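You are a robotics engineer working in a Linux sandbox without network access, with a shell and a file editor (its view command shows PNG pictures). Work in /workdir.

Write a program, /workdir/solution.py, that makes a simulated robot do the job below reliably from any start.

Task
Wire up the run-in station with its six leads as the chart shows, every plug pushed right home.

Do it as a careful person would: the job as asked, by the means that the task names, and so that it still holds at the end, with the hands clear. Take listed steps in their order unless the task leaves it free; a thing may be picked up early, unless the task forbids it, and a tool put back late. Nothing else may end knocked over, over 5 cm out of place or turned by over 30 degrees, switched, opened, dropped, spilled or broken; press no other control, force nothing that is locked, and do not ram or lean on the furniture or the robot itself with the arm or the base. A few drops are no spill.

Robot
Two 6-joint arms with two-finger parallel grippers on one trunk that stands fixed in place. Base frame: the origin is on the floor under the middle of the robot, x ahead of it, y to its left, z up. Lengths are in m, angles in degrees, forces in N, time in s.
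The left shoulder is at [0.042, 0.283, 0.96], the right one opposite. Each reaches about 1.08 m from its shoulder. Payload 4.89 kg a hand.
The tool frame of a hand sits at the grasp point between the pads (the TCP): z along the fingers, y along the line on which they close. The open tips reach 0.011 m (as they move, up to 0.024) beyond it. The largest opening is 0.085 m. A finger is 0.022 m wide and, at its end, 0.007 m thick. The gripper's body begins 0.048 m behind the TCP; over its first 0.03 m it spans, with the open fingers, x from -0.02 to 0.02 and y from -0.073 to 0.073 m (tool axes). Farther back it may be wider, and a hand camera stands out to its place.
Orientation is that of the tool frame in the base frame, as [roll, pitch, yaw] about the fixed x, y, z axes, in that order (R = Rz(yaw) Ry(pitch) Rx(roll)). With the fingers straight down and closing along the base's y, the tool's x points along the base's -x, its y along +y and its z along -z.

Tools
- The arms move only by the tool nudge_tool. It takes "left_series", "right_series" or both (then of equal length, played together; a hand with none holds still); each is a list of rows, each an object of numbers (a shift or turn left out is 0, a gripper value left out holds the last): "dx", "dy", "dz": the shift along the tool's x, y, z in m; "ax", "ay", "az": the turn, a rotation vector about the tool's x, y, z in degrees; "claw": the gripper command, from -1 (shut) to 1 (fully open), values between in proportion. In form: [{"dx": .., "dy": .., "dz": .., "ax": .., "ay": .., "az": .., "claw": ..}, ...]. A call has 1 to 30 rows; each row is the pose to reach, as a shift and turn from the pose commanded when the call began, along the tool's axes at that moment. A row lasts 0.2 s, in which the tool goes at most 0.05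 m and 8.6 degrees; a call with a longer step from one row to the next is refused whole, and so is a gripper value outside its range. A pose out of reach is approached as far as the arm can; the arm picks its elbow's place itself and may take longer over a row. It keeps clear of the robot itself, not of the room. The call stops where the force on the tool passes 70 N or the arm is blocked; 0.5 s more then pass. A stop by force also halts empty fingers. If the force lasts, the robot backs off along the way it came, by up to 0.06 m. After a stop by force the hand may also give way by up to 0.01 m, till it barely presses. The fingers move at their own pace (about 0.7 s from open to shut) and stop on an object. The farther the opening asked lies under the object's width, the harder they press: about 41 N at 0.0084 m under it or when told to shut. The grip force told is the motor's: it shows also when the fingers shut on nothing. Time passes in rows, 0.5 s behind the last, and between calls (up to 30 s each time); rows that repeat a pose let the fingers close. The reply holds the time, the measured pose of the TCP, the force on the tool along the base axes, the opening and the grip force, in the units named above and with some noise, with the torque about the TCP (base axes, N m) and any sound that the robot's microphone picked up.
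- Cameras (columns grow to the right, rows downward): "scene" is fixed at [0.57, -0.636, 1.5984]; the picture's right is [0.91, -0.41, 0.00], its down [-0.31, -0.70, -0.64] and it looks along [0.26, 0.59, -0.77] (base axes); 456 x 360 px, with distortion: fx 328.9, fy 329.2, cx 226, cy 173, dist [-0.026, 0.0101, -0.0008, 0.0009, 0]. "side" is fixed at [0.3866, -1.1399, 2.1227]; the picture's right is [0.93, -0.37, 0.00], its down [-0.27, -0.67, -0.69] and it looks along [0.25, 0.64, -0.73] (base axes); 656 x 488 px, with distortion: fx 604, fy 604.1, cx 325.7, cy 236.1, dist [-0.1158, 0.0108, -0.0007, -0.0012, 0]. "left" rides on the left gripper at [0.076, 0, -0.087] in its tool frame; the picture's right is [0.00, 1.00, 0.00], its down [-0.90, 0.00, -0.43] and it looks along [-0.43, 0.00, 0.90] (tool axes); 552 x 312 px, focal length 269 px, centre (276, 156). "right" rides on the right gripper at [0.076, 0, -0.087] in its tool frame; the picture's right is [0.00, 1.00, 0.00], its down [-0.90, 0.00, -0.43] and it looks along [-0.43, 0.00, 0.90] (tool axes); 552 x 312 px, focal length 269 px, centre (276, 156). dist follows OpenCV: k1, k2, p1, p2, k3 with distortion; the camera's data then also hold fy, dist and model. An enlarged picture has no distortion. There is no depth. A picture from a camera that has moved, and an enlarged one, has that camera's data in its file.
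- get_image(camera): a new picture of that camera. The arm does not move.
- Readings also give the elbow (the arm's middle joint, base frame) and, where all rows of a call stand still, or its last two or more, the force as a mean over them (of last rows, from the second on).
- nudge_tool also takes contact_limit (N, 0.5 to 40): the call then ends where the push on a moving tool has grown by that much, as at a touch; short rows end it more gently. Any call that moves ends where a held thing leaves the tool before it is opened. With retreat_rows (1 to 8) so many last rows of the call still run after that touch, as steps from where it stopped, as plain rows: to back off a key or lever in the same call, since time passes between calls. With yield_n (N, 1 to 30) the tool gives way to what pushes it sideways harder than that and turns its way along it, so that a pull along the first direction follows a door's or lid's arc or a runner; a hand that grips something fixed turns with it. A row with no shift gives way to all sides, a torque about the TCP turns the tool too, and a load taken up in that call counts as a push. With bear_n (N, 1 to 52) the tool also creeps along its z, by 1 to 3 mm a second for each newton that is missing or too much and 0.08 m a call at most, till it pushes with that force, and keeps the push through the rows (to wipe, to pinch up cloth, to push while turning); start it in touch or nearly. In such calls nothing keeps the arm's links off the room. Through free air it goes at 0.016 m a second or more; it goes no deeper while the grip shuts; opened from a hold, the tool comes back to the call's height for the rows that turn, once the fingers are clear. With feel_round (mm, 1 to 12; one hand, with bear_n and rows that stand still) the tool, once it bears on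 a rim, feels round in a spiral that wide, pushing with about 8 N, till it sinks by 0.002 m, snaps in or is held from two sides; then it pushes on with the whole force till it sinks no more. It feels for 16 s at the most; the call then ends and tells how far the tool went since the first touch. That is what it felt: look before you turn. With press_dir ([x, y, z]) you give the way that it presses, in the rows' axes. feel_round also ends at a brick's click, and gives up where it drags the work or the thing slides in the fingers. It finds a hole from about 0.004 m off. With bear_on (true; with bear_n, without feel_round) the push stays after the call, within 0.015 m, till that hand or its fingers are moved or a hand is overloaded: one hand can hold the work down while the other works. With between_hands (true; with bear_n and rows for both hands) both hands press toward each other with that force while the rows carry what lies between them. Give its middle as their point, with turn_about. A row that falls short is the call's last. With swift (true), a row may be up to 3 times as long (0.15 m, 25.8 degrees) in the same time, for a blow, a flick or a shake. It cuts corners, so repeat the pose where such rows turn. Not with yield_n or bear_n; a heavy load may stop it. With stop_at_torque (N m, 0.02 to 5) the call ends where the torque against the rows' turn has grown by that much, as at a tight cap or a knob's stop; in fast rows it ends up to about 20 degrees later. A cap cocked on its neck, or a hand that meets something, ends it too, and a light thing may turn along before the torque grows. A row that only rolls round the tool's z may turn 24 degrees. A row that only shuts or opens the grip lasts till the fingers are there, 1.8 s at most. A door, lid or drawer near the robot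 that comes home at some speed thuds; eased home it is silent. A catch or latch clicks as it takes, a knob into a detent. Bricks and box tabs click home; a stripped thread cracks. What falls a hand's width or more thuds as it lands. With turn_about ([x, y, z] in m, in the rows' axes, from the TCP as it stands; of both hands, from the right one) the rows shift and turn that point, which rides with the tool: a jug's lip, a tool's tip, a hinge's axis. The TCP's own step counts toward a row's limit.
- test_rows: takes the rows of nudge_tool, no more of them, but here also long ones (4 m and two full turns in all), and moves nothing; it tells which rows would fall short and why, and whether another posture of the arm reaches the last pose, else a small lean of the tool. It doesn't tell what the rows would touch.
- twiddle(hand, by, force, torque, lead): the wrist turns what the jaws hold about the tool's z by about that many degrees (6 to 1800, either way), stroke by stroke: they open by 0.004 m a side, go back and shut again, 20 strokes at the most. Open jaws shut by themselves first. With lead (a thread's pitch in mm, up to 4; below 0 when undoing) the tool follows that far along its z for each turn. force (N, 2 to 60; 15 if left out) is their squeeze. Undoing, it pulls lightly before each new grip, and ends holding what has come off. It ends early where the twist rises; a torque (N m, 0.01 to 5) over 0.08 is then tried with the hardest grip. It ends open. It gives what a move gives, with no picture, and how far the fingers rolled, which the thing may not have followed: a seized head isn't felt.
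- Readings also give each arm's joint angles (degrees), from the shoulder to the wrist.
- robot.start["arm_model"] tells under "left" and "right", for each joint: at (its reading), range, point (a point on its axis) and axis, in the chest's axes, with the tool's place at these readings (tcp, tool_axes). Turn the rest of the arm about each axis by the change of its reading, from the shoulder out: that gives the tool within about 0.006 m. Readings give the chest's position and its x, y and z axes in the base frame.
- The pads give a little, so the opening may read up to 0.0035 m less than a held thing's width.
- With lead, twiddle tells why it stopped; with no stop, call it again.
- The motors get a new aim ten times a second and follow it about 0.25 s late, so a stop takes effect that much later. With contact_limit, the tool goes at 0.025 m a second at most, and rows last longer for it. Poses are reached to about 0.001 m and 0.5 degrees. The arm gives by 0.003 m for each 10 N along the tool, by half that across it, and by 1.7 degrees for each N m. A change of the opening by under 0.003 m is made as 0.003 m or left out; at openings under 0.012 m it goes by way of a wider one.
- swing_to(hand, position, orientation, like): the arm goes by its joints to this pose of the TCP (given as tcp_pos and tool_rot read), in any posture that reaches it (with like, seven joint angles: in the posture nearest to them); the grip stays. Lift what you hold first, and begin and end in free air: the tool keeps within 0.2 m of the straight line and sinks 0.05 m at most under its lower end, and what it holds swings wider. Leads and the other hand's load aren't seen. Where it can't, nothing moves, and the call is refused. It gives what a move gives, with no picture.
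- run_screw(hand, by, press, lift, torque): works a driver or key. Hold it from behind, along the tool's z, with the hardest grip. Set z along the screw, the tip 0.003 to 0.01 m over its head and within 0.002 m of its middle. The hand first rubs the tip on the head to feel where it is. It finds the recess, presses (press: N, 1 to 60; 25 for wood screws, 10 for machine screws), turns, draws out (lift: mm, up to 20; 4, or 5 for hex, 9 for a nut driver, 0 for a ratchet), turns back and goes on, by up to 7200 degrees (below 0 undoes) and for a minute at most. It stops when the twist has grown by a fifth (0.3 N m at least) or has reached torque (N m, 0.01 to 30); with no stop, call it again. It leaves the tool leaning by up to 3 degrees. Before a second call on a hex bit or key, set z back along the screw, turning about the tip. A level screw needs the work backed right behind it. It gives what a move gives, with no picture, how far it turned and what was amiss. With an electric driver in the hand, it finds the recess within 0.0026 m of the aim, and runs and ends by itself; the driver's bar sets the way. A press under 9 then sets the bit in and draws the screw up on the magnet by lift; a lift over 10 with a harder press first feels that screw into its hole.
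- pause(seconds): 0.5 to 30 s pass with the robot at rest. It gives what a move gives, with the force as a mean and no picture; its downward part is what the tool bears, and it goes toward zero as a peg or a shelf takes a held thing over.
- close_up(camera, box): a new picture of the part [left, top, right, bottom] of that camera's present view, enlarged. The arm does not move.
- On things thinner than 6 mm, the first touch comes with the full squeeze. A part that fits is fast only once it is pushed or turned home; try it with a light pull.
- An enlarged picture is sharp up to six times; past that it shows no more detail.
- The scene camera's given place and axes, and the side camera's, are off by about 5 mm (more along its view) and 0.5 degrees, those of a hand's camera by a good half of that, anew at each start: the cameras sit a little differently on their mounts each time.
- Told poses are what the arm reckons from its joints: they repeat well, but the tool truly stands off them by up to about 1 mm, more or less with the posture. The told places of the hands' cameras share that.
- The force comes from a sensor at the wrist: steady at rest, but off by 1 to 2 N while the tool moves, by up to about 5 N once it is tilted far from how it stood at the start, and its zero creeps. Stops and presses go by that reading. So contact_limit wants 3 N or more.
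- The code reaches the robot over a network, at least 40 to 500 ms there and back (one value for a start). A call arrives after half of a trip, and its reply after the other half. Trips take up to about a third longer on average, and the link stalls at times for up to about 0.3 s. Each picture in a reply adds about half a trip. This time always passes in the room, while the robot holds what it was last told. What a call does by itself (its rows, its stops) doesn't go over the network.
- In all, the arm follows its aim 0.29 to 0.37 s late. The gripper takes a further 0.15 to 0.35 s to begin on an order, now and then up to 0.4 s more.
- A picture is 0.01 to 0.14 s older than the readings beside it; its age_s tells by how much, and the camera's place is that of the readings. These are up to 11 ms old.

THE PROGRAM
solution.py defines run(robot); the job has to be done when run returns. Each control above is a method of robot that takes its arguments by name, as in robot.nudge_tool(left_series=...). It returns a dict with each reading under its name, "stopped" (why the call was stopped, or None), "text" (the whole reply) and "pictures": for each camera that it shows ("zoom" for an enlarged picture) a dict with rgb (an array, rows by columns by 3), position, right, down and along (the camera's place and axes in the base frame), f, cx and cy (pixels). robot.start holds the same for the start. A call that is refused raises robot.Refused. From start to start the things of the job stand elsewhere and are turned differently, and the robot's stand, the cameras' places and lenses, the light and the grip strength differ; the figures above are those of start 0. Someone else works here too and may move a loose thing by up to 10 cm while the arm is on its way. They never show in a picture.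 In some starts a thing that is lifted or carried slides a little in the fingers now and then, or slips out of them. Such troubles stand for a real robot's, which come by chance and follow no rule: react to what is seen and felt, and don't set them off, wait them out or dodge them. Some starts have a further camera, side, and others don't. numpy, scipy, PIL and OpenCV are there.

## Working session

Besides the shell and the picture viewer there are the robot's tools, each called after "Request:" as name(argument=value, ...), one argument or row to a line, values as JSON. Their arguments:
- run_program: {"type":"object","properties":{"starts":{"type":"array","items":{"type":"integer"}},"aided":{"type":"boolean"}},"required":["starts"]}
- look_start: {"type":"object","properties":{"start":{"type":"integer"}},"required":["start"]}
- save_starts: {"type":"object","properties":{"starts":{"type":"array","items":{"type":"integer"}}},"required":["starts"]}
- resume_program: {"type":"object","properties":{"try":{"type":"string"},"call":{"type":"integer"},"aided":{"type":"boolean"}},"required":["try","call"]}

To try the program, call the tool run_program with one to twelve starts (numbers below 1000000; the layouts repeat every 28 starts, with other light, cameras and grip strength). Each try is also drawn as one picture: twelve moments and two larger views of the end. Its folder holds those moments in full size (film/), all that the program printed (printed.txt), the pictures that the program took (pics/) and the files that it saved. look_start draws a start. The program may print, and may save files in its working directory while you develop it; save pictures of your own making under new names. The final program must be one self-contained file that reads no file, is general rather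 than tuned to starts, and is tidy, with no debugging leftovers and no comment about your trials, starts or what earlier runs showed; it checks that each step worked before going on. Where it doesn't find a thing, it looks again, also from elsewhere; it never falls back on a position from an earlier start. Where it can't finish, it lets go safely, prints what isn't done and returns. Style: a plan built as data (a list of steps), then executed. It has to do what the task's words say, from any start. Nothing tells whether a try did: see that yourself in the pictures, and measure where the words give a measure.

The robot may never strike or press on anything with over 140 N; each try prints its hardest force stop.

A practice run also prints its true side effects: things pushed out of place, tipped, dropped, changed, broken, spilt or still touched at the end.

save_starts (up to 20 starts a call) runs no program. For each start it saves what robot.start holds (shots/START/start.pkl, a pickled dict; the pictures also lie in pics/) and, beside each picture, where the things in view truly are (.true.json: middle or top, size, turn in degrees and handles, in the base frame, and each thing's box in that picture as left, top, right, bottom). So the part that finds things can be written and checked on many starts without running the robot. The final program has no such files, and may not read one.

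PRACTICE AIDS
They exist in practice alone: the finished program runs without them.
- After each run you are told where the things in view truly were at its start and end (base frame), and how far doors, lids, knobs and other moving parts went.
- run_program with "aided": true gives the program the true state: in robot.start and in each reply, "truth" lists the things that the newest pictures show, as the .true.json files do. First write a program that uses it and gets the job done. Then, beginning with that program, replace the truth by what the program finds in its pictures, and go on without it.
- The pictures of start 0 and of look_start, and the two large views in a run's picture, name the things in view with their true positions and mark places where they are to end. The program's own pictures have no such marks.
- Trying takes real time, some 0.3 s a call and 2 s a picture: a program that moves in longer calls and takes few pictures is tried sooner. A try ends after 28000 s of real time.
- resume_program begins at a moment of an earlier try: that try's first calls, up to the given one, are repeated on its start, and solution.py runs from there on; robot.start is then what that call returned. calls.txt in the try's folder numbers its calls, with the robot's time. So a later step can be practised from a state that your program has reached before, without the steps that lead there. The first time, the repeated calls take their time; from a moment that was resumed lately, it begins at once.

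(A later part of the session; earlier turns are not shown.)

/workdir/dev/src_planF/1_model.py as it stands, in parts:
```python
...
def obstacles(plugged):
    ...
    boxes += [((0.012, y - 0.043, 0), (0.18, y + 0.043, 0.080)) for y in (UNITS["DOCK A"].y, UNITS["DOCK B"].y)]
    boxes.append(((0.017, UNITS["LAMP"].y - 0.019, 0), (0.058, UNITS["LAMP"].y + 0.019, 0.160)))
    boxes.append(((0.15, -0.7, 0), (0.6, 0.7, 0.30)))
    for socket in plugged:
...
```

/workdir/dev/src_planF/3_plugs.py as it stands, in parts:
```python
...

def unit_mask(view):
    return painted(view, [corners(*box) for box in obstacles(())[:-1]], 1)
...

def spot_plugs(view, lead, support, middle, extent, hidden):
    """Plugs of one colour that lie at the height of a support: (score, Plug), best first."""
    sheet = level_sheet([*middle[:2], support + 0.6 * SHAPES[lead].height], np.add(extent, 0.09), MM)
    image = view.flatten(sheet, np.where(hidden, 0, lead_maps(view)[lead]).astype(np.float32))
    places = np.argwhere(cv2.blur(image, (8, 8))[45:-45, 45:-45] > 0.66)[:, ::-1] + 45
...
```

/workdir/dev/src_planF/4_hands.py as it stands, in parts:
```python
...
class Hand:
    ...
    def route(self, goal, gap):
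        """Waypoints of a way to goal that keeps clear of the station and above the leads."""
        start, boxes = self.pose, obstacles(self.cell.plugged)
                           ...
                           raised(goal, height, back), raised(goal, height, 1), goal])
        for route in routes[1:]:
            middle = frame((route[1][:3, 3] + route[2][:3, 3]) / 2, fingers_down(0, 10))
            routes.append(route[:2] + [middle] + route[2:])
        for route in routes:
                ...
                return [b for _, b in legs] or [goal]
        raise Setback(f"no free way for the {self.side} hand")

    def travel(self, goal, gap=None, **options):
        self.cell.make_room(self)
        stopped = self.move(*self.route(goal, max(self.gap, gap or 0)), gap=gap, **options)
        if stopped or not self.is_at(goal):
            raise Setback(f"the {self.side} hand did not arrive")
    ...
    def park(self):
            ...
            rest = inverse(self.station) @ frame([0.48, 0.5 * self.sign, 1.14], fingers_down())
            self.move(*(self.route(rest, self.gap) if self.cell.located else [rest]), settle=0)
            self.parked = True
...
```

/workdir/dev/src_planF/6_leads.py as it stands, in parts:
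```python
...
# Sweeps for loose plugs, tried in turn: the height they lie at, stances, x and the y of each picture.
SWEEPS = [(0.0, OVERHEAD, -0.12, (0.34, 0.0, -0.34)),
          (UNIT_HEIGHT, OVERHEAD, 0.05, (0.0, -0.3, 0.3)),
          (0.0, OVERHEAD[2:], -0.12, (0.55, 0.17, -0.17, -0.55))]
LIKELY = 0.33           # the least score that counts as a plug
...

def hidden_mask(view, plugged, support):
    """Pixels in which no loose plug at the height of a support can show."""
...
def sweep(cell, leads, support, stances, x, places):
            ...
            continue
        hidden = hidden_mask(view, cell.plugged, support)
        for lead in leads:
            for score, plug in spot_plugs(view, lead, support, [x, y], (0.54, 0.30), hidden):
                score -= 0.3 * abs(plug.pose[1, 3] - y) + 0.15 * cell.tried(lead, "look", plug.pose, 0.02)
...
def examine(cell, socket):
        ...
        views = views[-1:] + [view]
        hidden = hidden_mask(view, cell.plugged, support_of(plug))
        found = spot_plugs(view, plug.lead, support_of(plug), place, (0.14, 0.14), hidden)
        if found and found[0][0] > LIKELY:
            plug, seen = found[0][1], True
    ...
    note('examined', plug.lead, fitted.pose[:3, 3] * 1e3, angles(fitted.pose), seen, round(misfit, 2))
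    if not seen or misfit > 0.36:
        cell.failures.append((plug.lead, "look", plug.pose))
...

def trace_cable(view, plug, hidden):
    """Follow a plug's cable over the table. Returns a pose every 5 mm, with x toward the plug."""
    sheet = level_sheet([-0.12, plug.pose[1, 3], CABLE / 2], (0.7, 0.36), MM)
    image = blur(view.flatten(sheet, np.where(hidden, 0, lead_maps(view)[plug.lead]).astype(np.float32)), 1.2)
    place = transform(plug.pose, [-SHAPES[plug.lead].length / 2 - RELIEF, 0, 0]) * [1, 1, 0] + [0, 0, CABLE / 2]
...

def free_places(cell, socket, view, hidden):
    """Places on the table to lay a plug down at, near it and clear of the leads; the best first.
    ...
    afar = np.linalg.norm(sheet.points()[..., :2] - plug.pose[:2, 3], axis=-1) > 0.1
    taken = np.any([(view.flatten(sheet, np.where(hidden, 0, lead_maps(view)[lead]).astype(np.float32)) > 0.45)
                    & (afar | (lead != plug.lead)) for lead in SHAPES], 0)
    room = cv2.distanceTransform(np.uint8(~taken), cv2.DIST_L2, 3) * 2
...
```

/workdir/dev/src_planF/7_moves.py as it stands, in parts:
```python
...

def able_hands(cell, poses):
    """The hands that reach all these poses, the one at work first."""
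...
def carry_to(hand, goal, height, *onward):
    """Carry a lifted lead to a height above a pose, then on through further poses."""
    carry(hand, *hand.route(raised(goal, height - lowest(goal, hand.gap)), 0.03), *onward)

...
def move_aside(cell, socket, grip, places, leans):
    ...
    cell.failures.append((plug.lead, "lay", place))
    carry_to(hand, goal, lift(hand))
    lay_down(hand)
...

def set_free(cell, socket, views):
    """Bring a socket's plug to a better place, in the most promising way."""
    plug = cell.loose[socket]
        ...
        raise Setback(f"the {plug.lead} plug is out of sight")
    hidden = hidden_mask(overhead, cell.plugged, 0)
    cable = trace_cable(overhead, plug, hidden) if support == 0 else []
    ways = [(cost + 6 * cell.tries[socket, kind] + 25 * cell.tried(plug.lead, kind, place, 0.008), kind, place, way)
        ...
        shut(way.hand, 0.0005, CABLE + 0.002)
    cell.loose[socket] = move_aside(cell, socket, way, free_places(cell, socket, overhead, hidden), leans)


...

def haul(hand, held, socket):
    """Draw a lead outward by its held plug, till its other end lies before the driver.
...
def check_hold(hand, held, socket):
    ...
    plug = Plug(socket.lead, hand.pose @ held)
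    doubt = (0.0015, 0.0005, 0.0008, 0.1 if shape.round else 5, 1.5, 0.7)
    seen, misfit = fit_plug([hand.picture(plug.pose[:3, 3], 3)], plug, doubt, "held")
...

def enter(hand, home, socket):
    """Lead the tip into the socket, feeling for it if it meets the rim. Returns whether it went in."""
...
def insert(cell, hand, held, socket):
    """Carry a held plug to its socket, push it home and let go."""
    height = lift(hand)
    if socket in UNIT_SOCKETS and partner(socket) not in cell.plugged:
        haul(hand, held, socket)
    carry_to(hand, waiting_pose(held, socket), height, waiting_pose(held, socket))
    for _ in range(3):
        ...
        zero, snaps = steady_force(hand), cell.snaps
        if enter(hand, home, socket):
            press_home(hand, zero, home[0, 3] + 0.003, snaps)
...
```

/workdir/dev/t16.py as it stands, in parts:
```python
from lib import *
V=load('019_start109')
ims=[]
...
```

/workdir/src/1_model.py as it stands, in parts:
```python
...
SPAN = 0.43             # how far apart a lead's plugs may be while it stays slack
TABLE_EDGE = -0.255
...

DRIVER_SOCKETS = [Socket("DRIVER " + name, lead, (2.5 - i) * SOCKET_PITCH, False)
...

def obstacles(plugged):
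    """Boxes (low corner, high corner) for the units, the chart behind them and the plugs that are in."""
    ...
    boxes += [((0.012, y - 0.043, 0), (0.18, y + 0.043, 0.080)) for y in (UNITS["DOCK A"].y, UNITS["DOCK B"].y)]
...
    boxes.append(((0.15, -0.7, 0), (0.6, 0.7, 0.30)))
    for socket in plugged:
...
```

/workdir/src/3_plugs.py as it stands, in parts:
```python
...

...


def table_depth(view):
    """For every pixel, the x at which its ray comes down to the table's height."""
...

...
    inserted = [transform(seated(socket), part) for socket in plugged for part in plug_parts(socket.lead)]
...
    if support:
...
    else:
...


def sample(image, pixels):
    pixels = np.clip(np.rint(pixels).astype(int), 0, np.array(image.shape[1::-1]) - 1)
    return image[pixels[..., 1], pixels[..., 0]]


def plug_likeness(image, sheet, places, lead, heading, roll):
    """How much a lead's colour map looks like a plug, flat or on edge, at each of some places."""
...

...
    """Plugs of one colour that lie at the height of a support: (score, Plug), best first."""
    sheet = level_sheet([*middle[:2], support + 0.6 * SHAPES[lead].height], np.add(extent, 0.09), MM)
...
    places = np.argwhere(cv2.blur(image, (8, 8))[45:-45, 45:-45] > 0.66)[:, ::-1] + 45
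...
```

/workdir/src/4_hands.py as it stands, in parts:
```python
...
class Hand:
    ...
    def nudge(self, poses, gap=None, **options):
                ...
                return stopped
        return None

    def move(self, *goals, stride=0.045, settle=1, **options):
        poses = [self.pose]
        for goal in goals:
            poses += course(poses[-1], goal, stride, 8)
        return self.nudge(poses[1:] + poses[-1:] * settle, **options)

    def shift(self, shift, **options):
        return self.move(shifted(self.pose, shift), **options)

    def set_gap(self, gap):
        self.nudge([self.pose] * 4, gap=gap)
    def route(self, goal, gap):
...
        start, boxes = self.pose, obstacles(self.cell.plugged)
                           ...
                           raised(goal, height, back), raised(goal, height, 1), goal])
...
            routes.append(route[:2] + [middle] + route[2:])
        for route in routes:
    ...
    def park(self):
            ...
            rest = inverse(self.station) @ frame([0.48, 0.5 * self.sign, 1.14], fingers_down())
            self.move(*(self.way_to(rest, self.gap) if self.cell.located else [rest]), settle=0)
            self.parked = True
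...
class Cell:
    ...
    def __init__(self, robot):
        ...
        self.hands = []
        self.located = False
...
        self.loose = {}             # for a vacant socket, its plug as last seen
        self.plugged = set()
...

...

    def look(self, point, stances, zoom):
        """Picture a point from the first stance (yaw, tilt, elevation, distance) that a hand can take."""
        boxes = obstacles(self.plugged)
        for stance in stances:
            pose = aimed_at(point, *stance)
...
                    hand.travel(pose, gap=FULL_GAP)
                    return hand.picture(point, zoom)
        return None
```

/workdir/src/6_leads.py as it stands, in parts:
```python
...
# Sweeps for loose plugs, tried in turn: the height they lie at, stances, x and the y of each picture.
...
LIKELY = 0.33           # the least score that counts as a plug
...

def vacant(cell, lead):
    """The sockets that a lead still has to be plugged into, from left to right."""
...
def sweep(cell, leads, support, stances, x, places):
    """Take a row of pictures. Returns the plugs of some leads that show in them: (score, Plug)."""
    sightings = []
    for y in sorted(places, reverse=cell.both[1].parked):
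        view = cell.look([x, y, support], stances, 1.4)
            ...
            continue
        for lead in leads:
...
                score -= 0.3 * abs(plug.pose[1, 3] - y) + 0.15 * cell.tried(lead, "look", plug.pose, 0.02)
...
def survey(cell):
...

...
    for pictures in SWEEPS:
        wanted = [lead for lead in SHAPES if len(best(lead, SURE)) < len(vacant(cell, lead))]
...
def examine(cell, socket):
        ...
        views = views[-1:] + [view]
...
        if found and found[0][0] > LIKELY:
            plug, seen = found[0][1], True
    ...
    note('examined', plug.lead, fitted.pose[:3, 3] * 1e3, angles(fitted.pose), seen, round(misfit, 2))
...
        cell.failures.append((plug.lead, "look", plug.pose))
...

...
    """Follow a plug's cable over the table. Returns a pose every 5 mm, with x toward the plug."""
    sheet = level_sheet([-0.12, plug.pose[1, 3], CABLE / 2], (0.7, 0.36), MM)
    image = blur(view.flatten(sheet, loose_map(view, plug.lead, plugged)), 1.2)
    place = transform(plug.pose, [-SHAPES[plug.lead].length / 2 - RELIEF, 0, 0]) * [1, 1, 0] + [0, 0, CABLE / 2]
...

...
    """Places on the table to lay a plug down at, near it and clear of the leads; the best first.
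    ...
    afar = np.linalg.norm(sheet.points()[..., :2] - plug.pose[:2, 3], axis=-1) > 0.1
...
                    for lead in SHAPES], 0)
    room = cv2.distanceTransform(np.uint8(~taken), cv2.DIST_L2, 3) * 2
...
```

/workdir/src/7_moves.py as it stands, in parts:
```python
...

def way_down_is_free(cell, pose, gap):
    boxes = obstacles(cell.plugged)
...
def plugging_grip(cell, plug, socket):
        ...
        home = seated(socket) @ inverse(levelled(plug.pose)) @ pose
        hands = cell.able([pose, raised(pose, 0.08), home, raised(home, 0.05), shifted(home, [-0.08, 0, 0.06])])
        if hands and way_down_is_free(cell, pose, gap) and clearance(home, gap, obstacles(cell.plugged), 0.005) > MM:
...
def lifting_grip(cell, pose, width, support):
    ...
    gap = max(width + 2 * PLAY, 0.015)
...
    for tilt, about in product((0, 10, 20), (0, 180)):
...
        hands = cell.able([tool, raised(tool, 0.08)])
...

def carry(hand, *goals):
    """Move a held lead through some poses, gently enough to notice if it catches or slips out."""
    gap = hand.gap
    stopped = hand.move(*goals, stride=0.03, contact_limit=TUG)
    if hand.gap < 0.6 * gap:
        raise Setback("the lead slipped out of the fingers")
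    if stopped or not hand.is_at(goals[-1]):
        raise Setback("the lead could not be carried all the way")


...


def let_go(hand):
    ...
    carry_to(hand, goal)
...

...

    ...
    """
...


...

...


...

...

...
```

View /workdir/view/m.png

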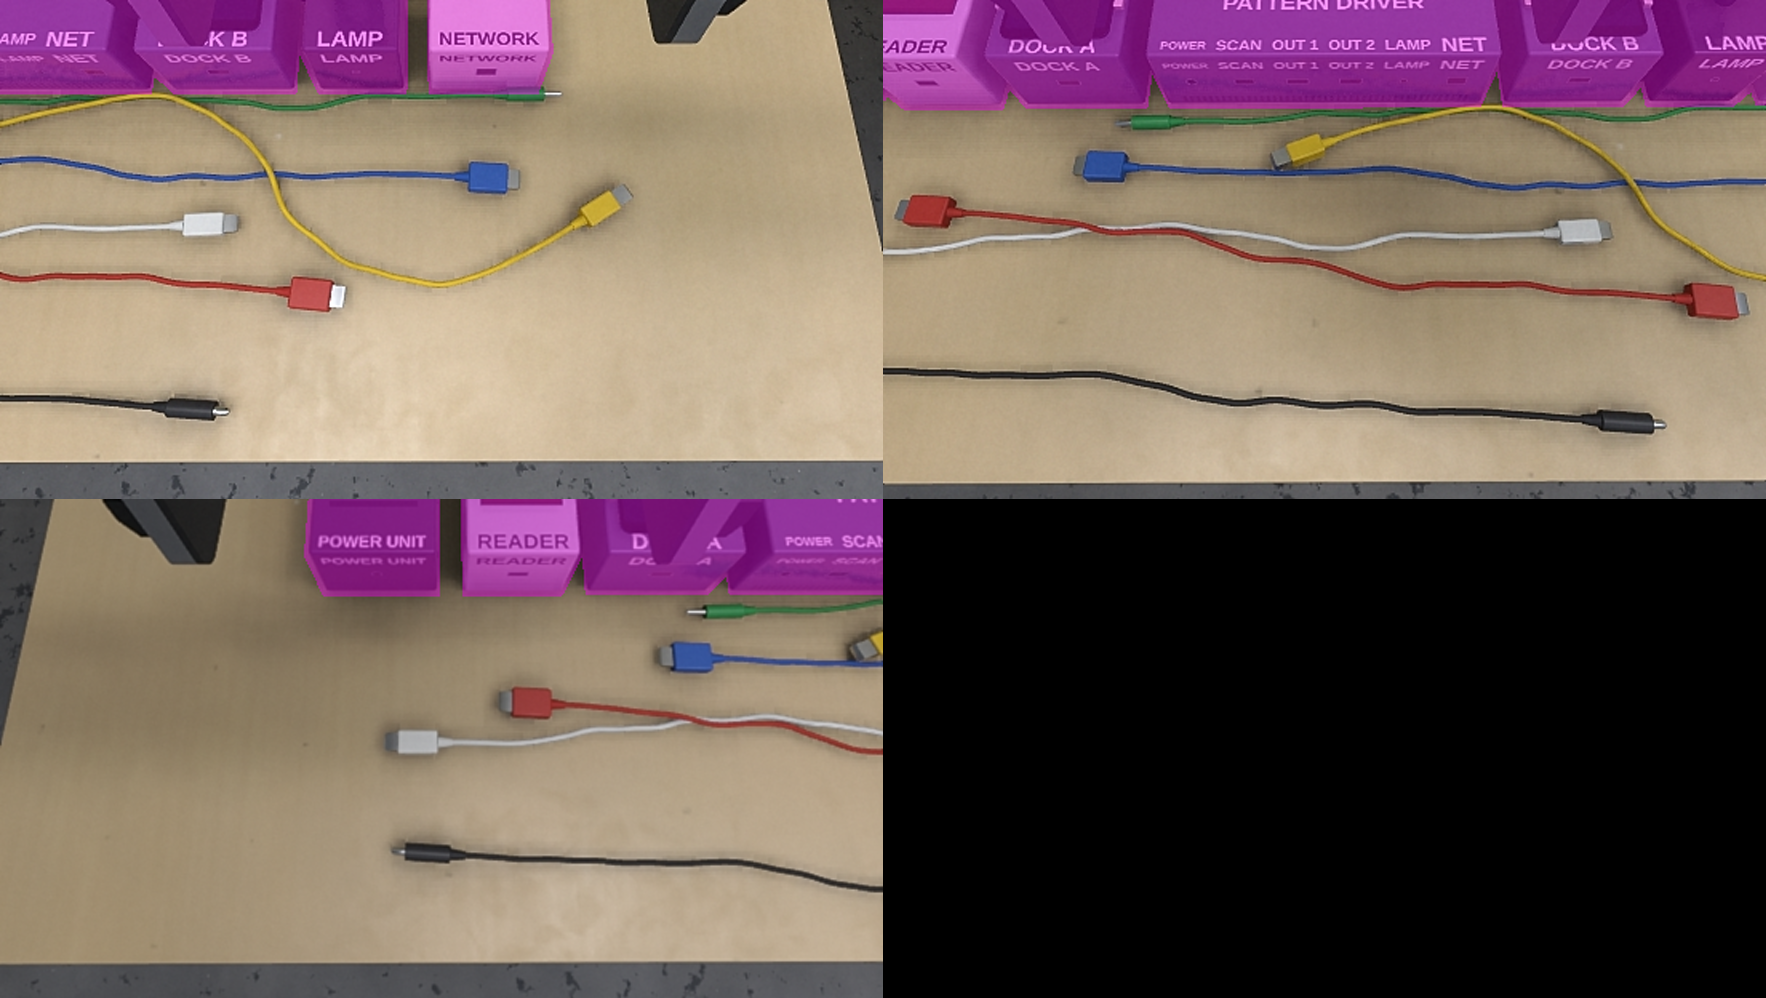

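```bash
cd /workdir/dev && cp -r ../src ../dev/src_planF && cat > e1.py <<'E'
from ed import *
import re
# ---- model
sub('1_model.py','''def obstacles(plugged):''','''def obstacles(plugged):''')
sub('1_model.py','''    boxes.append(((0.017, UNITS["LAMP"].y - 0.019, 0), (0.058, UNITS["LAMP"].y + 0.019, 0.160)))
''','''    boxes.append(LAMP_TOWER)
''')
sub('1_model.py','''TABLE_EDGE = -0.255
''','''TABLE_EDGE = -0.255
LAMP_TOWER = (0.017, UNITS["LAMP"].y - 0.019, UNIT_HEIGHT), (0.058, UNITS["LAMP"].y + 0.019, 0.160)
''')
# ---- plugs
block('3_plugs.py','def unit_mask(view):','def table_depth','''def unit_mask(view, floor=0.0):
    """Pixels that show the units, from some height up."""
    return painted(view, [np.maximum(corners(*box), [-1, -1, floor]) for box in obstacles(())[:-1]], 1)


''')
block('3_plugs.py','def sample(image, pixels):','def plug_likeness','''def loose_map(view, lead, plugged, support=0.0):
    """A lead's colour map, blank where no loose lead at the height of a support can show."""
    inserted = [transform(seated(socket), part) for socket in plugged for part in plug_parts(socket.lead)]
    hidden = finger_mask(view) | painted(view, inserted, 2)
    if support:
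        hidden |= painted(view, [corners(*LAMP_TOWER)], 2)
    else:
        hidden |= unit_mask(view, 0 if lead in PLAIN else 0.016)
    return np.where(hidden, 0, lead_maps(view)[lead]).astype(np.float32)


def sample(image, pixels):
    pixels = np.clip(np.rint(pixels).astype(int), 0, np.array(image.shape[1::-1]) - 1)
    return image[pixels[..., 1], pixels[..., 0]]


''')
sub('3_plugs.py','def spot_plugs(view, lead, support, middle, extent, hidden):','def spot_plugs(view, lead, plugged, support, middle, extent):')
sub('3_plugs.py','image = view.flatten(sheet, np.where(hidden, 0, lead_maps(view)[lead]).astype(np.float32))','image = view.flatten(sheet, loose_map(view, lead, plugged, support))')
# ---- hands
sub('4_hands.py','''        """Waypoints of a way to goal that keeps clear of the station and above the leads."""''','''        """Waypoints of a way to goal that keeps clear of the station and above the leads; None if there is none."""''')
sub('4_hands.py','''        for route in routes[1:]:
            middle = frame((route[1][:3, 3] + route[2][:3, 3]) / 2, fingers_down(0, 10))
''','''        for ahead, yaw, route in product((0, 0.12), (0, 90, -90), routes[1:]):
            middle = frame((route[1][:3, 3] + route[2][:3, 3]) / 2 + [ahead, 0, 0], fingers_down(yaw, 10))
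''')
sub('4_hands.py','''        raise Setback(f"no free way for the {self.side} hand")

    def travel(self, goal, gap=None, **options):
        self.cell.make_room(self)
        stopped = self.move(*self.route(goal, max(self.gap, gap or 0)), gap=gap, **options)
''','''        return None

    def way_to(self, goal, gap):
        route = self.route(goal, gap)
        if route is None:
            raise Setback(f"there is no free way for the {self.side} hand")
        return route

    def travel(self, goal, gap=None, **options):
        self.cell.make_room(self)
        stopped = self.move(*self.way_to(goal, max(self.gap, gap or 0)), gap=gap, **options)
''')
sub('4_hands.py','self.move(*(self.route(rest, self.gap) if','self.move(*(self.way_to(rest, self.gap) if')
sub('4_hands.py','''        self.located = False
        self.loose''','''        self.located = False
        self.wing = 0               # the side of the driver (1 or -1) that the lead in work runs to
        self.loose''')
block('4_hands.py','    def look(self, point, stances, zoom):',None,'''    def able(self, poses):
        """The hands that reach all these poses: first the one on the side of the work, else the one that is out."""
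        return sorted((hand for hand in self.hands if all(hand.spare(pose) > 0.008 for pose in poses)),
                      key=lambda hand: (hand.sign == -self.wing, hand.parked))

    def look(self, point, stances, zoom):
        """Picture a point from the first stance (yaw, tilt, elevation, distance) that a hand can take."""
        boxes = obstacles(self.plugged)
        for stance in stances:
            pose = aimed_at(point, *stance)
            for hand in self.able([pose]):
                if clearance(pose, FULL_GAP, boxes) > 0.015 and hand.route(pose, FULL_GAP):
                    hand.travel(pose, gap=FULL_GAP)
                    return hand.picture(point, zoom)
        return None
''')
# ---- leads
sub('6_leads.py','''SWEEPS = [(0.0, OVERHEAD, -0.12, (0.34, 0.0, -0.34)),
          (UNIT_HEIGHT, OVERHEAD, 0.05, (0.0, -0.3, 0.3)),
          (0.0, OVERHEAD[2:], -0.12, (0.55, 0.17, -0.17, -0.55))]''','''SWEEPS = [(0.0, OVERHEAD, -0.12, (0.45, 0.15, -0.15, -0.45)),
          (0.0, OVERHEAD[2:], -0.12, (0.58, 0.3, 0.0, -0.3, -0.58)),
          (UNIT_HEIGHT, OVERHEAD, 0.05, (0.3, 0.0, -0.3))]''')
block('6_leads.py','def hidden_mask(','def vacant','')
sub('6_leads.py','''        hidden = hidden_mask(view, cell.plugged, support)
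        for lead in leads:
            for score, plug in spot_plugs(view, lead, support, [x, y], (0.54, 0.30), hidden):''','''        for lead in leads:
            for score, plug in spot_plugs(view, lead, cell.plugged, support, [x, y], (0.54, 0.30)):''')
sub('6_leads.py','''        hidden = hidden_mask(view, cell.plugged, support_of(plug))
        found = spot_plugs(view, plug.lead, support_of(plug), place, (0.14, 0.14), hidden)
''','''        found = spot_plugs(view, plug.lead, cell.plugged, support_of(plug), place, (0.14, 0.14))
''')
sub('6_leads.py','''    if not seen or misfit > 0.36:''','''    if not seen or misfit > 0.36 or (support_of(fitted) and not is_over_unit(fitted)):''')
sub('6_leads.py','def trace_cable(view, plug, hidden):','def trace_cable(view, plug, plugged):')
sub('6_leads.py','view.flatten(sheet, np.where(hidden, 0, lead_maps(view)[plug.lead]).astype(np.float32)), 1.2)','view.flatten(sheet, loose_map(view, plug.lead, plugged)), 1.2)')
sub('6_leads.py','def free_places(cell, socket, view, hidden):','def free_places(cell, socket, view):')
sub('6_leads.py','''    taken = np.any([(view.flatten(sheet, np.where(hidden, 0, lead_maps(view)[lead]).astype(np.float32)) > 0.45)
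                    & (afar | (lead != plug.lead)) for lead in SHAPES], 0)''','''    taken = np.any([(view.flatten(sheet, loose_map(view, lead, cell.plugged)) > 0.45) & (afar | (lead != plug.lead))
                    for lead in SHAPES], 0)''')
sub('6_leads.py','''    sightings = []
    for pictures in SWEEPS:''','''    sightings, cell.wing = [], 0
    for pictures in SWEEPS:''')
# ---- moves
block('7_moves.py','def able_hands(','def way_down_is_free','')
p='/workdir/src/7_moves.py'; s=open(p).read(); s=s.replace('able_hands(cell, ','cell.able('); s=s.replace('*hand.route(','*hand.way_to('); open(p,'w').write(s)
sub('7_moves.py','''    for tilt, about in product((0, 10, 20), (0, 180)):
        tool = reaching(pose[:3, 3], fingers_down(angles(pose)[0] + about, tilt), gap, support)''','''    yaw = (angles(pose)[0] + 90) % 180 - 90
    for tilt, about in product((0, 10, 20), (0, 180)):
        tool = reaching(pose[:3, 3], fingers_down(yaw + about, tilt), gap, support)''')
sub('7_moves.py','''def set_free(cell, socket, views):
    """Bring a socket's plug to a better place, in the most promising way."""''','''def set_free(cell, socket, views, places=None):
    """Bring a socket's plug to a better place, or to one of some given places, in the most promising way.

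    Returns whether it was carried there; if not, it has only been raked away from the units.
    """''')
sub('7_moves.py','''    hidden = hidden_mask(overhead, cell.plugged, 0)
    cable = trace_cable(overhead, plug, hidden) if''','''    cable = trace_cable(overhead, plug, cell.plugged) if''')
sub('7_moves.py','''        cell.loose[socket] = rake(plug, *way)
        return
''','''        cell.loose[socket] = rake(plug, *way)
        return False
''')
sub('7_moves.py','''free_places(cell, socket, overhead, hidden), leans)
''','''places or free_places(cell, socket, overhead), leans)
    return True
''')
block('7_moves.py','def haul(hand, held, socket):','def waiting_pose','')
block('7_moves.py','    doubt = (0.0015, 0.0005, 0.0008','def aim(','''    doubt = (0.002, 0.0005, 0.0008, 0.1 if shape.round else 5, 8, 0.7)
    seen, misfit = fit_plug([hand.picture(plug.pose[:3, 3], 3)], plug, doubt, "held")
    *shift, roll, pitch, _ = between(plug.pose, seen.pose)
    note('in hand', plug.lead, between(plug.pose, seen.pose) * [1e3, 1e3, 1e3, 1, 1, 1], round(misfit, 2), held[:3, 3] * 1e3, round(angles(held)[1], 1))
    if misfit > 0.5:
        raise Setback(f"the {plug.lead} plug lies badly in the fingers")
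    # One view tells shift and pitch only roughly, and the outline leans the pitch one way: small ones are ignored.
    pitch += -2.5 if plug.lead in PLAIN else 2.5
    slid, tipped = np.linalg.norm(shift) > 0.004, not -8 < pitch < 3.5
    return held @ twist(np.r_[np.multiply(shift, slid), roll, pitch * tipped, 0])


''')
block('7_moves.py','def enter(hand, home, socket):','def insert(','''def relax(hand, zero):
    """Give way till the held plug bears no load."""
    for _ in range(2):
        load = steady_force(hand) - zero
        if np.linalg.norm(load) < 3:
            break
        hand.nudge([shifted(hand.pose, GIVE * load * [1, 0.6, 0.6])] * 2)


def is_held_by_socket(hand):
    """Whether the plug resists a small step to the side."""
    start = hand.pose
    stopped = hand.shift([0, 0.004, 0], stride=0.001, contact_limit=4)
    hand.move(start)
    note('captive', bool(stopped))
    return bool(stopped)


def enter(hand, home, socket, zero):
    """Lead the tip into the socket, feeling for it if it meets the rim. Returns whether it went in."""
    def is_in():
        depth, *across = hand.pose[:3, 3] - home[:3, 3] + [SHAPES[socket.lead].tip, 0, 0]
        if depth > 0.003 and np.linalg.norm(across) < 0.003:
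            return True
        relax(hand, zero)
        return is_held_by_socket(hand)

    hand.move(shifted(home, [0.002, 0, 0]), stride=0.0012, contact_limit=12)
    note('entered', round((hand.pose[0, 3] - home[0, 3] + SHAPES[socket.lead].tip) * 1e3, 1), (hand.pose[:3, 3] - home[:3, 3]) * 1e3, hand.cell.snaps)
    if is_in():
        return True
    hand.nudge([hand.pose] * 2, bear_n=12, feel_round=4, press_dir=hand.pose[0, :3].tolist())
    note('felt', round((hand.pose[0, 3] - home[0, 3] + SHAPES[socket.lead].tip) * 1e3, 1), (hand.pose[:3, 3] - home[:3, 3]) * 1e3, hand.force, hand.cell.snaps)
    return is_in()


def press_home(hand, zero, farthest, snaps):
    """Push straight on, harder if no snap is heard, and after a snap lightly once more."""
    def press(force, stride):
        missing = force - (zero[0] - hand.force[0])
        way = farthest - hand.pose[0, 3] + GIVE * missing
        if missing > 3 and way > 0:
            hand.shift([way, 0, 0], stride=stride, contact_limit=float(min(missing, 40)))
        note('pressed', force, round((farthest - hand.pose[0, 3]) * 1e3, 1), hand.force - zero, hand.cell.snaps - snaps)

    for force, stride in ((26, 0.0012), (46, 0.0025)):
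        if hand.cell.snaps == snaps:
            press(force, stride)
    if hand.cell.snaps > snaps:
        press(18, 0.0012)
    relax(hand, zero)


''')
sub('7_moves.py','''    height = lift(hand)
    if socket in UNIT_SOCKETS and partner(socket) not in cell.plugged:
        haul(hand, held, socket)
    carry_to(hand, waiting_pose(held, socket), height, waiting_pose(held, socket))''','''    carry_to(hand, waiting_pose(held, socket), waiting_pose(held, socket))''')
sub('7_moves.py','if enter(hand, home, socket):','if enter(hand, home, socket, zero):')
block('7_moves.py','def carry(hand, *goals','def let_go','''def carry(hand, *goals):
    """Move a held lead through some poses, gently enough to notice if it catches or slips out."""
    gap = hand.gap
    stopped = hand.move(*goals, stride=0.03, contact_limit=TUG)
    if hand.gap < 0.6 * gap:
        raise Setback("the lead slipped out of the fingers")
    if stopped or not hand.is_at(goals[-1]):
        raise Setback("the lead could not be carried all the way")


def carry_to(hand, goal, *onward):
    """Lift a held lead over the others, carry it to above a pose and on through further poses."""
    height = max(CARRY_HEIGHT, lowest(hand.pose, hand.gap) + 0.02)
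    carry(hand, raised(hand.pose, height - lowest(hand.pose, hand.gap)))
    carry(hand, *hand.way_to(raised(goal, height - lowest(goal, hand.gap)), 0.03), *onward)


''')
sub('7_moves.py','carry_to(hand, goal, lift(hand))','carry_to(hand, goal)')
# ---- plan
sub('8_plan.py','''def draw_out(cell, socket):''','''def lane_places(cell, socket):
    """Places farther out for a lead's outer plug, on a lane of its own; the best first.

    With the plug at the best one, the lead's other end lies on its own side of the driver.
    """
    plug, side = cell.loose[socket], outward(socket)
    taken = [cell.loose[other].pose[0, 3] for other in cell.loose
             if other != socket and outward(other) == side and cell.tries[other, haul]]
    lane = max(LANES, key=lambda x: min([0.03] + [abs(x - other) for other in taken]))
    plugs = [laid(plug.lead, (lane, side * far), side * 90, 0, 0)
             for far in np.arange(abs(partner(socket).y) + LEAD_LENGTH, side * plug.pose[1, 3] + 0.05, -0.02)]
    return [plug.pose for plug in plugs if plugging_grip(cell, plug, socket)]


def haul(cell, socket):
    """Draw a lead outward by its outer plug, so that it no longer overlaps the leads of the other side."""
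    for _ in range(5):
        _, views = examine(cell, socket)
        places = lane_places(cell, socket)
        if not places or set_free(cell, socket, views, places):
            return
    raise Setback(f"the {socket.lead} plug stays hemmed in")


def draw_out(cell, socket):''')
sub('8_plan.py','''CLEAN = 12 ''','''LANES = (-0.18, -0.135, -0.09)
CLEAN = 12 ''')
block('8_plan.py','def in_order(','def attempt(','''def in_order(cell, sockets):
    """Sockets in such an order that a lead is not laid over a plug that is still to be taken."""
    left, order = list(sockets), []

    def cost(socket):
        low, high = sorted((socket.y, partner(socket).y))
        reach = min(cell.loose[socket].pose[0, 3], -0.11) - 0.04
        places = [cell.loose[other].pose[:2, 3] for other in left if other != socket]
        buried = sum(1 if x > reach else 0.6 for x, y in places if low - 0.03 < y < high + 0.03)
        nested = abs(socket.y) * (1 if socket in UNIT_SOCKETS else -1)
        other_hand = bool(order) and outward(order[-1]) != outward(socket)
        return buried + nested + 0.3 * other_hand + 1.5 * cell.tries[socket, connect]

    while left:
        order.append(min(left, key=cost))
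        left.remove(order[-1])
    return order


def make_plan(cell):
    """List the steps of the first stage that has any due.

    The leads are first drawn apart to their sides, then plugged into the driver, then into the units.
    """
    def due(action, sockets, most=3):
        return [socket for socket in sockets if cell.tries[socket, action] < most]

    if cell.doubtful:
        return [Step(check, socket) for socket in sorted(cell.doubtful, key=lambda socket: (outward(socket), socket.y))]
    survey(cell)
    loose = dict(sorted(cell.loose.items(), key=lambda item: (outward(item[0]), item[1].pose[0, 3])))
    outer = [socket for socket in loose if socket in UNIT_SOCKETS and partner(socket) not in cell.plugged]
    next_up = due(connect, [socket for socket in loose if socket in DRIVER_SOCKETS]) or list(loose)
    stages = [(draw_out, due(draw_out, [socket for socket in loose if support_of(loose[socket]) > 0])),
              (haul, due(haul, [socket for socket in outer if lane_places(cell, socket)], 2)),
              (draw_out, due(draw_out, [socket for socket in next_up if hemmed_in(cell, loose[socket])])),
              (connect, in_order(cell, next_up))]
    return next(([Step(action, socket) for socket in sockets] for action, sockets in stages if sockets), [])


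def execute(cell, steps):
    """Carry out steps till one of them casts doubt on a plug."""
    for step in steps:
        cell.tries[step.socket, step.action] += 1
        cell.wing = outward(step.socket)
        note('STEP', step.action.__name__, step.socket.name, cell.reply['clock'])
        step.action(cell, step.socket)
        if cell.doubtful and step.action is not check:
            return


''')
E
python e1.py && cd .. && ./build.sh && grep -n "hidden_mask\|able_hands\|lift(" solution.py; python -m pyflakes solution.py 2>/dev/null | head; sed -i "s/('|' if w\[3\]=='connect' else '|~')/('|' if w[3]=='connect' else '|>' if w[3]=='haul' else '|~')/" dev/steps.py
```

```text
(no output)
```

```bash
cd /workdir && grep -c "lane_places" solution.py && cat > dev/t17.py <<'E'
# survey detections on logged table sweeps against the truth: false positives and misses
from lib import *
import collections
S=collections.Counter(); FP=[]; MISS=[]
for d in sorted(sum([glob.glob('/workdir/runs/%s*'%a) for a in sys.argv[1:]],[])):
    V=[v for v in load(d) if 'survey' in v.tag and abs(v.point[2])<.01 and v.tone is not None]
    for v in V[:3]+V[3::7]:
        P={s for s in SOCKETS if s.name in v.plugged}
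        for lead in SHAPES:
            if not any(s.lead==lead and s not in P for s in SOCKETS): continue
            T=[body_pose(t)[1] for t in v.truth if lead in t['name']]
            F=spot_plugs(v,lead,P,0,v.point,(0.54,0.30))
            for sc,p in F:
                e=min([np.linalg.norm(p.pose[:2,3]-t[:2,3]) for t in T]+[1])
                if e>.02 and sc>.4: FP.append((d[-3:],v.index,lead,round(sc,2),(p.pose[:2,3]*1e3).round().tolist()))
                S['found']+= e<=.02
            for t in T:
                if t[2,3]<.02 and abs(t[1,3]-v.point[1])<.17 and t[0,3]>-.25 and not any(np.linalg.norm(p.pose[:2,3]-t[:2,3])<.02 and sc>LIKELY for sc,p in F):
                    MISS.append((d[-3:],v.index,lead,(t[:3,3]*1e3).round().tolist()))
        v.maps=None
print(S); print('FP',*FP,sep='\n'); print('MISS',*MISS,sep='\n')
E
cd dev && timeout 560 python t17.py 019 | cut -c1-150 | head -70
```

```text
3
Counter({'found': np.int64(375)})
FP
('100', 15, 'yellow', 0.61, [-187.0, -307.0])
('100', 16, 'yellow', 0.95, [-114.0, 222.0])
('100', 17, 'yellow', 0.73, [-113.0, 221.0])
('100', 30, 'yellow', 0.74, [-113.0, 221.0])
('100', 74, 'yellow', 0.9, [-140.0, -54.0])
('101', 13, 'yellow', 0.99, [-134.0, -474.0])
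('101', 14, 'yellow', 0.96, [-16.0, 46.0])
('101', 27, 'yellow', 0.99, [-134.0, -474.0])
('101', 75, 'yellow', 1.0, [-34.0, -96.0])
('103', 15, 'yellow', 0.65, [-189.0, -339.0])
('103', 16, 'yellow', 0.96, [-128.0, 190.0])
('103', 17, 'yellow', 0.87, [-128.0, 188.0])
('103', 21, 'black', 0.78, [-249.0, -761.0])
('103', 21, 'black', 0.52, [-251.0, -667.0])
('103', 21, 'black', 0.45, [-228.0, -656.0])
('103', 21, 'yellow', 0.96, [-189.0, -337.0])
('103', 41, 'black', 0.81, [-247.0, -763.0])
('103', 41, 'black', 0.54, [-251.0, -673.0])
('103', 41, 'black', 0.46, [-228.0, -656.0])
('103', 41, 'yellow', 0.96, [-190.0, -338.0])
('103', 92, 'black', 0.54, [-249.0, 667.0])
('103', 92, 'black', 0.53, [-248.0, 780.0])
('103', 104, 'black', 0.78, [-251.0, -753.0])
('103', 104, 'black', 0.53, [-234.0, -656.0])
('103', 104, 'black', 0.42, [-250.0, -678.0])
('103', 119, 'black', 0.53, [-234.0, 654.0])
('103', 119, 'black', 0.51, [-250.0, 774.0])
('103', 119, 'black', 0.41, [-248.0, 676.0])
('109', 15, 'yellow', 0.96, [-93.0, -449.0])
('109', 16, 'yellow', 0.95, [-41.0, 13.0])
('109', 21, 'black', 0.64, [-250.0, -758.0])
('109', 21, 'black', 0.56, [-250.0, -662.0])
('109', 21, 'yellow', 0.92, [-94.0, -450.0])
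('109', 34, 'black', 0.72, [-249.0, -761.0])
('109', 34, 'black', 0.54, [-249.0, -667.0])
('109', 34, 'yellow', 0.93, [-93.0, -451.0])
('109', 49, 'black', 0.64, [-248.0, -754.0])
('109', 49, 'black', 0.54, [-249.0, -673.0])
('109', 49, 'black', 0.45, [-228.0, -654.0])
('109', 49, 'yellow', 0.93, [-93.0, -451.0])
('109', 62, 'black', 0.67, [-249.0, -765.0])
('109', 62, 'black', 0.54, [-249.0, -671.0])
('109', 62, 'black', 0.49, [-229.0, -655.0])
('109', 62, 'yellow', 0.92, [-94.0, -450.0])
('109', 85, 'black', 0.49, [-250.0, 674.0])
('109', 85, 'black', 0.48, [-250.0, 770.0])
('109', 85, 'black', 0.44, [-229.0, 653.0])
('109', 85, 'black', 0.41, [-240.0, 792.0])
('109', 108, 'black', 0.71, [-249.0, -763.0])
('109', 108, 'black', 0.54, [-249.0, -667.0])
('109', 108, 'black', 0.46, [-228.0, -654.0])
('109', 124, 'black', 0.69, [-249.0, -763.0])
('109', 124, 'black', 0.54, [-251.0, -673.0])
('109', 124, 'black', 0.51, [-234.0, -656.0])
('109', 158, 'black', 0.73, [-248.0, -758.0])
('109', 158, 'black', 0.53, [-249.0, -675.0])
('109', 158, 'black', 0.42, [-231.0, -657.0])
('109', 171, 'black', 0.71, [-249.0, -763.0])
('109', 171, 'black', 0.55, [-249.0, -669.0])
('t84', 15, 'yellow', 0.73, [-195.0, -311.0])
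('t84', 16, 'yellow', 0.98, [-130.0, 220.0])
('t84', 17, 'white', 0.43, [-244.0, 76.0])
('t84', 17, 'yellow', 0.89, [-130.0, 220.0])
('t84', 33, 'yellow', 0.73, [-194.0, -310.0])
('t84', 70, 'yellow', 0.99, [-165.0, -55.0])
('t84', 83, 'yellow', 0.98, [-165.0, -55.0])
('t84', 95, 'yellow', 0.99, [-165.0, -55.0])
('t84', 156, 'yellow', 0.94, [-159.0, -7.0])
```

```bash
cd /workdir/dev && cat > t18.py <<'E'
from lib import *
ims=[]
for run,idx in (('019_start109',(21,24)),('019_start103',(21,92))):
    V=load(run)
    for i in idx:
        v=V[i]; s=level_sheet([-.12,v.point[1],0],(.6,.4),.001); f=v.flatten(s)
        for y in np.arange(-.8,.81,.1):
            p=s.pixel([-.255,y,0]).astype(int); cv2.circle(f,tuple(p),2,(255,0,255),-1); cv2.putText(f,f'{y:.1f}',tuple(p),0,.4,(255,0,255))
        ims.append(f)
show(ims,2,1,None,True)
E
python t18.py; timeout 500 python t17.py 019 | grep -v "'yellow'" | grep -vE "'black'.*-2[2-5][0-9].0, -?[67][0-9][0-9]" | cut -c1-150 | head -60
```

```text
Counter({'found': np.int64(375)})
FP
('t84', 17, 'white', 0.43, [-244.0, 76.0])
MISS
('100', 170, 'red', [-102.0, -71.0, 7.0])
('100', 188, 'red', [-114.0, -71.0, 9.0])
('100', 202, 'red', [-115.0, -71.0, 7.0])
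('100', 236, 'red', [-120.0, -71.0, 7.0])
('100', 250, 'red', [-124.0, -69.0, 7.0])
('t89', 95, 'green', [-94.0, -55.0, 4.0])
('t92', 173, 'green', [-12.0, 104.0, 6.0])
```

View /workdir/view/m.png

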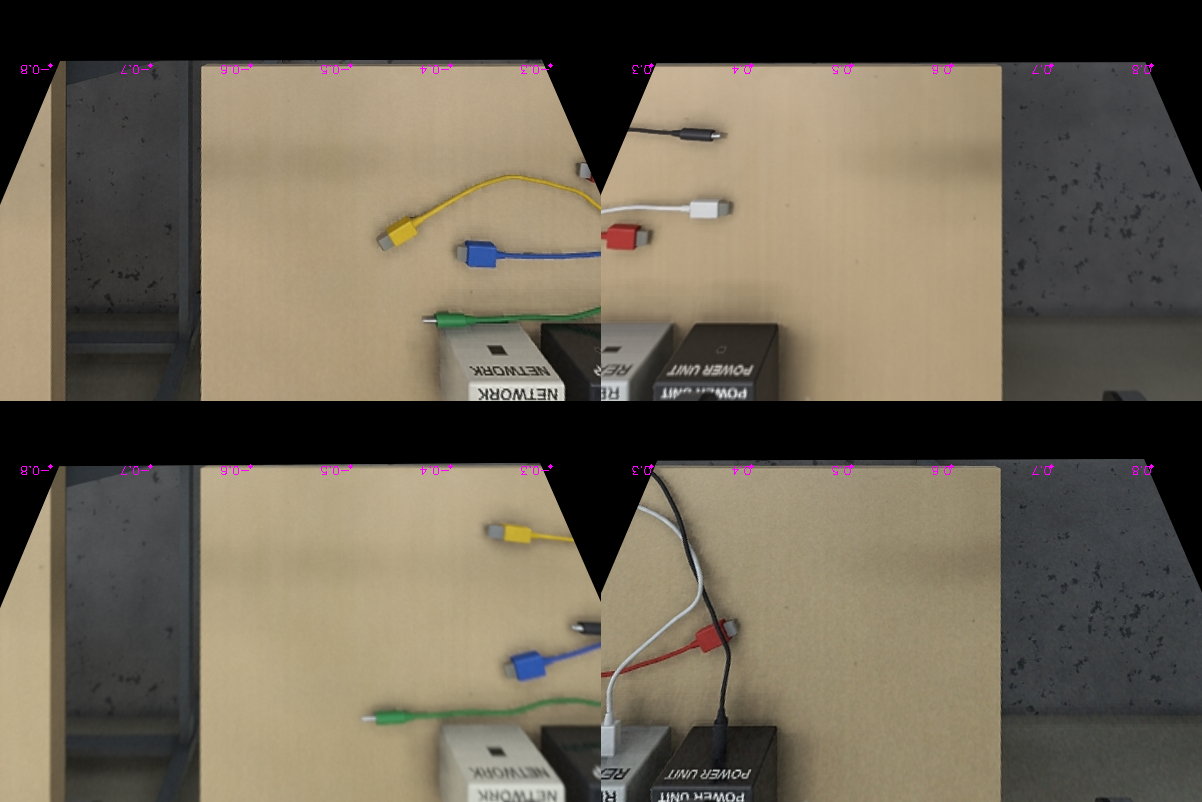

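```bash
cd /workdir/dev && cat > t19.py <<'E'
from lib import *
ims=[];L=[]
for d in sorted(glob.glob('/workdir/runs/01[469]*')):
    try: V=load(d)
    except Exception: continue
    if len(V)<5: continue
    v=[v for v in V if v.tag.startswith('locate')][-1]; w=[x for x in V if 'calibrate' not in x.tag and 'locate' not in x.tag][0]
    v.pose=inverse(w.station)@v.told
    s=level_sheet([-.1,0,0],(1.7,.42),.004); f=v.flatten(s)
    for y in (-.65,.65):
        p=s.pixel([-.1,y,0]).astype(int); cv2.line(f,(p[0],0),(p[0],30),(255,0,255),1)
    ims.append(f); L.append(d.split('start')[1])
show(ims,4,1,L,True)
E
python t19.py
```

```text
(no output)
```

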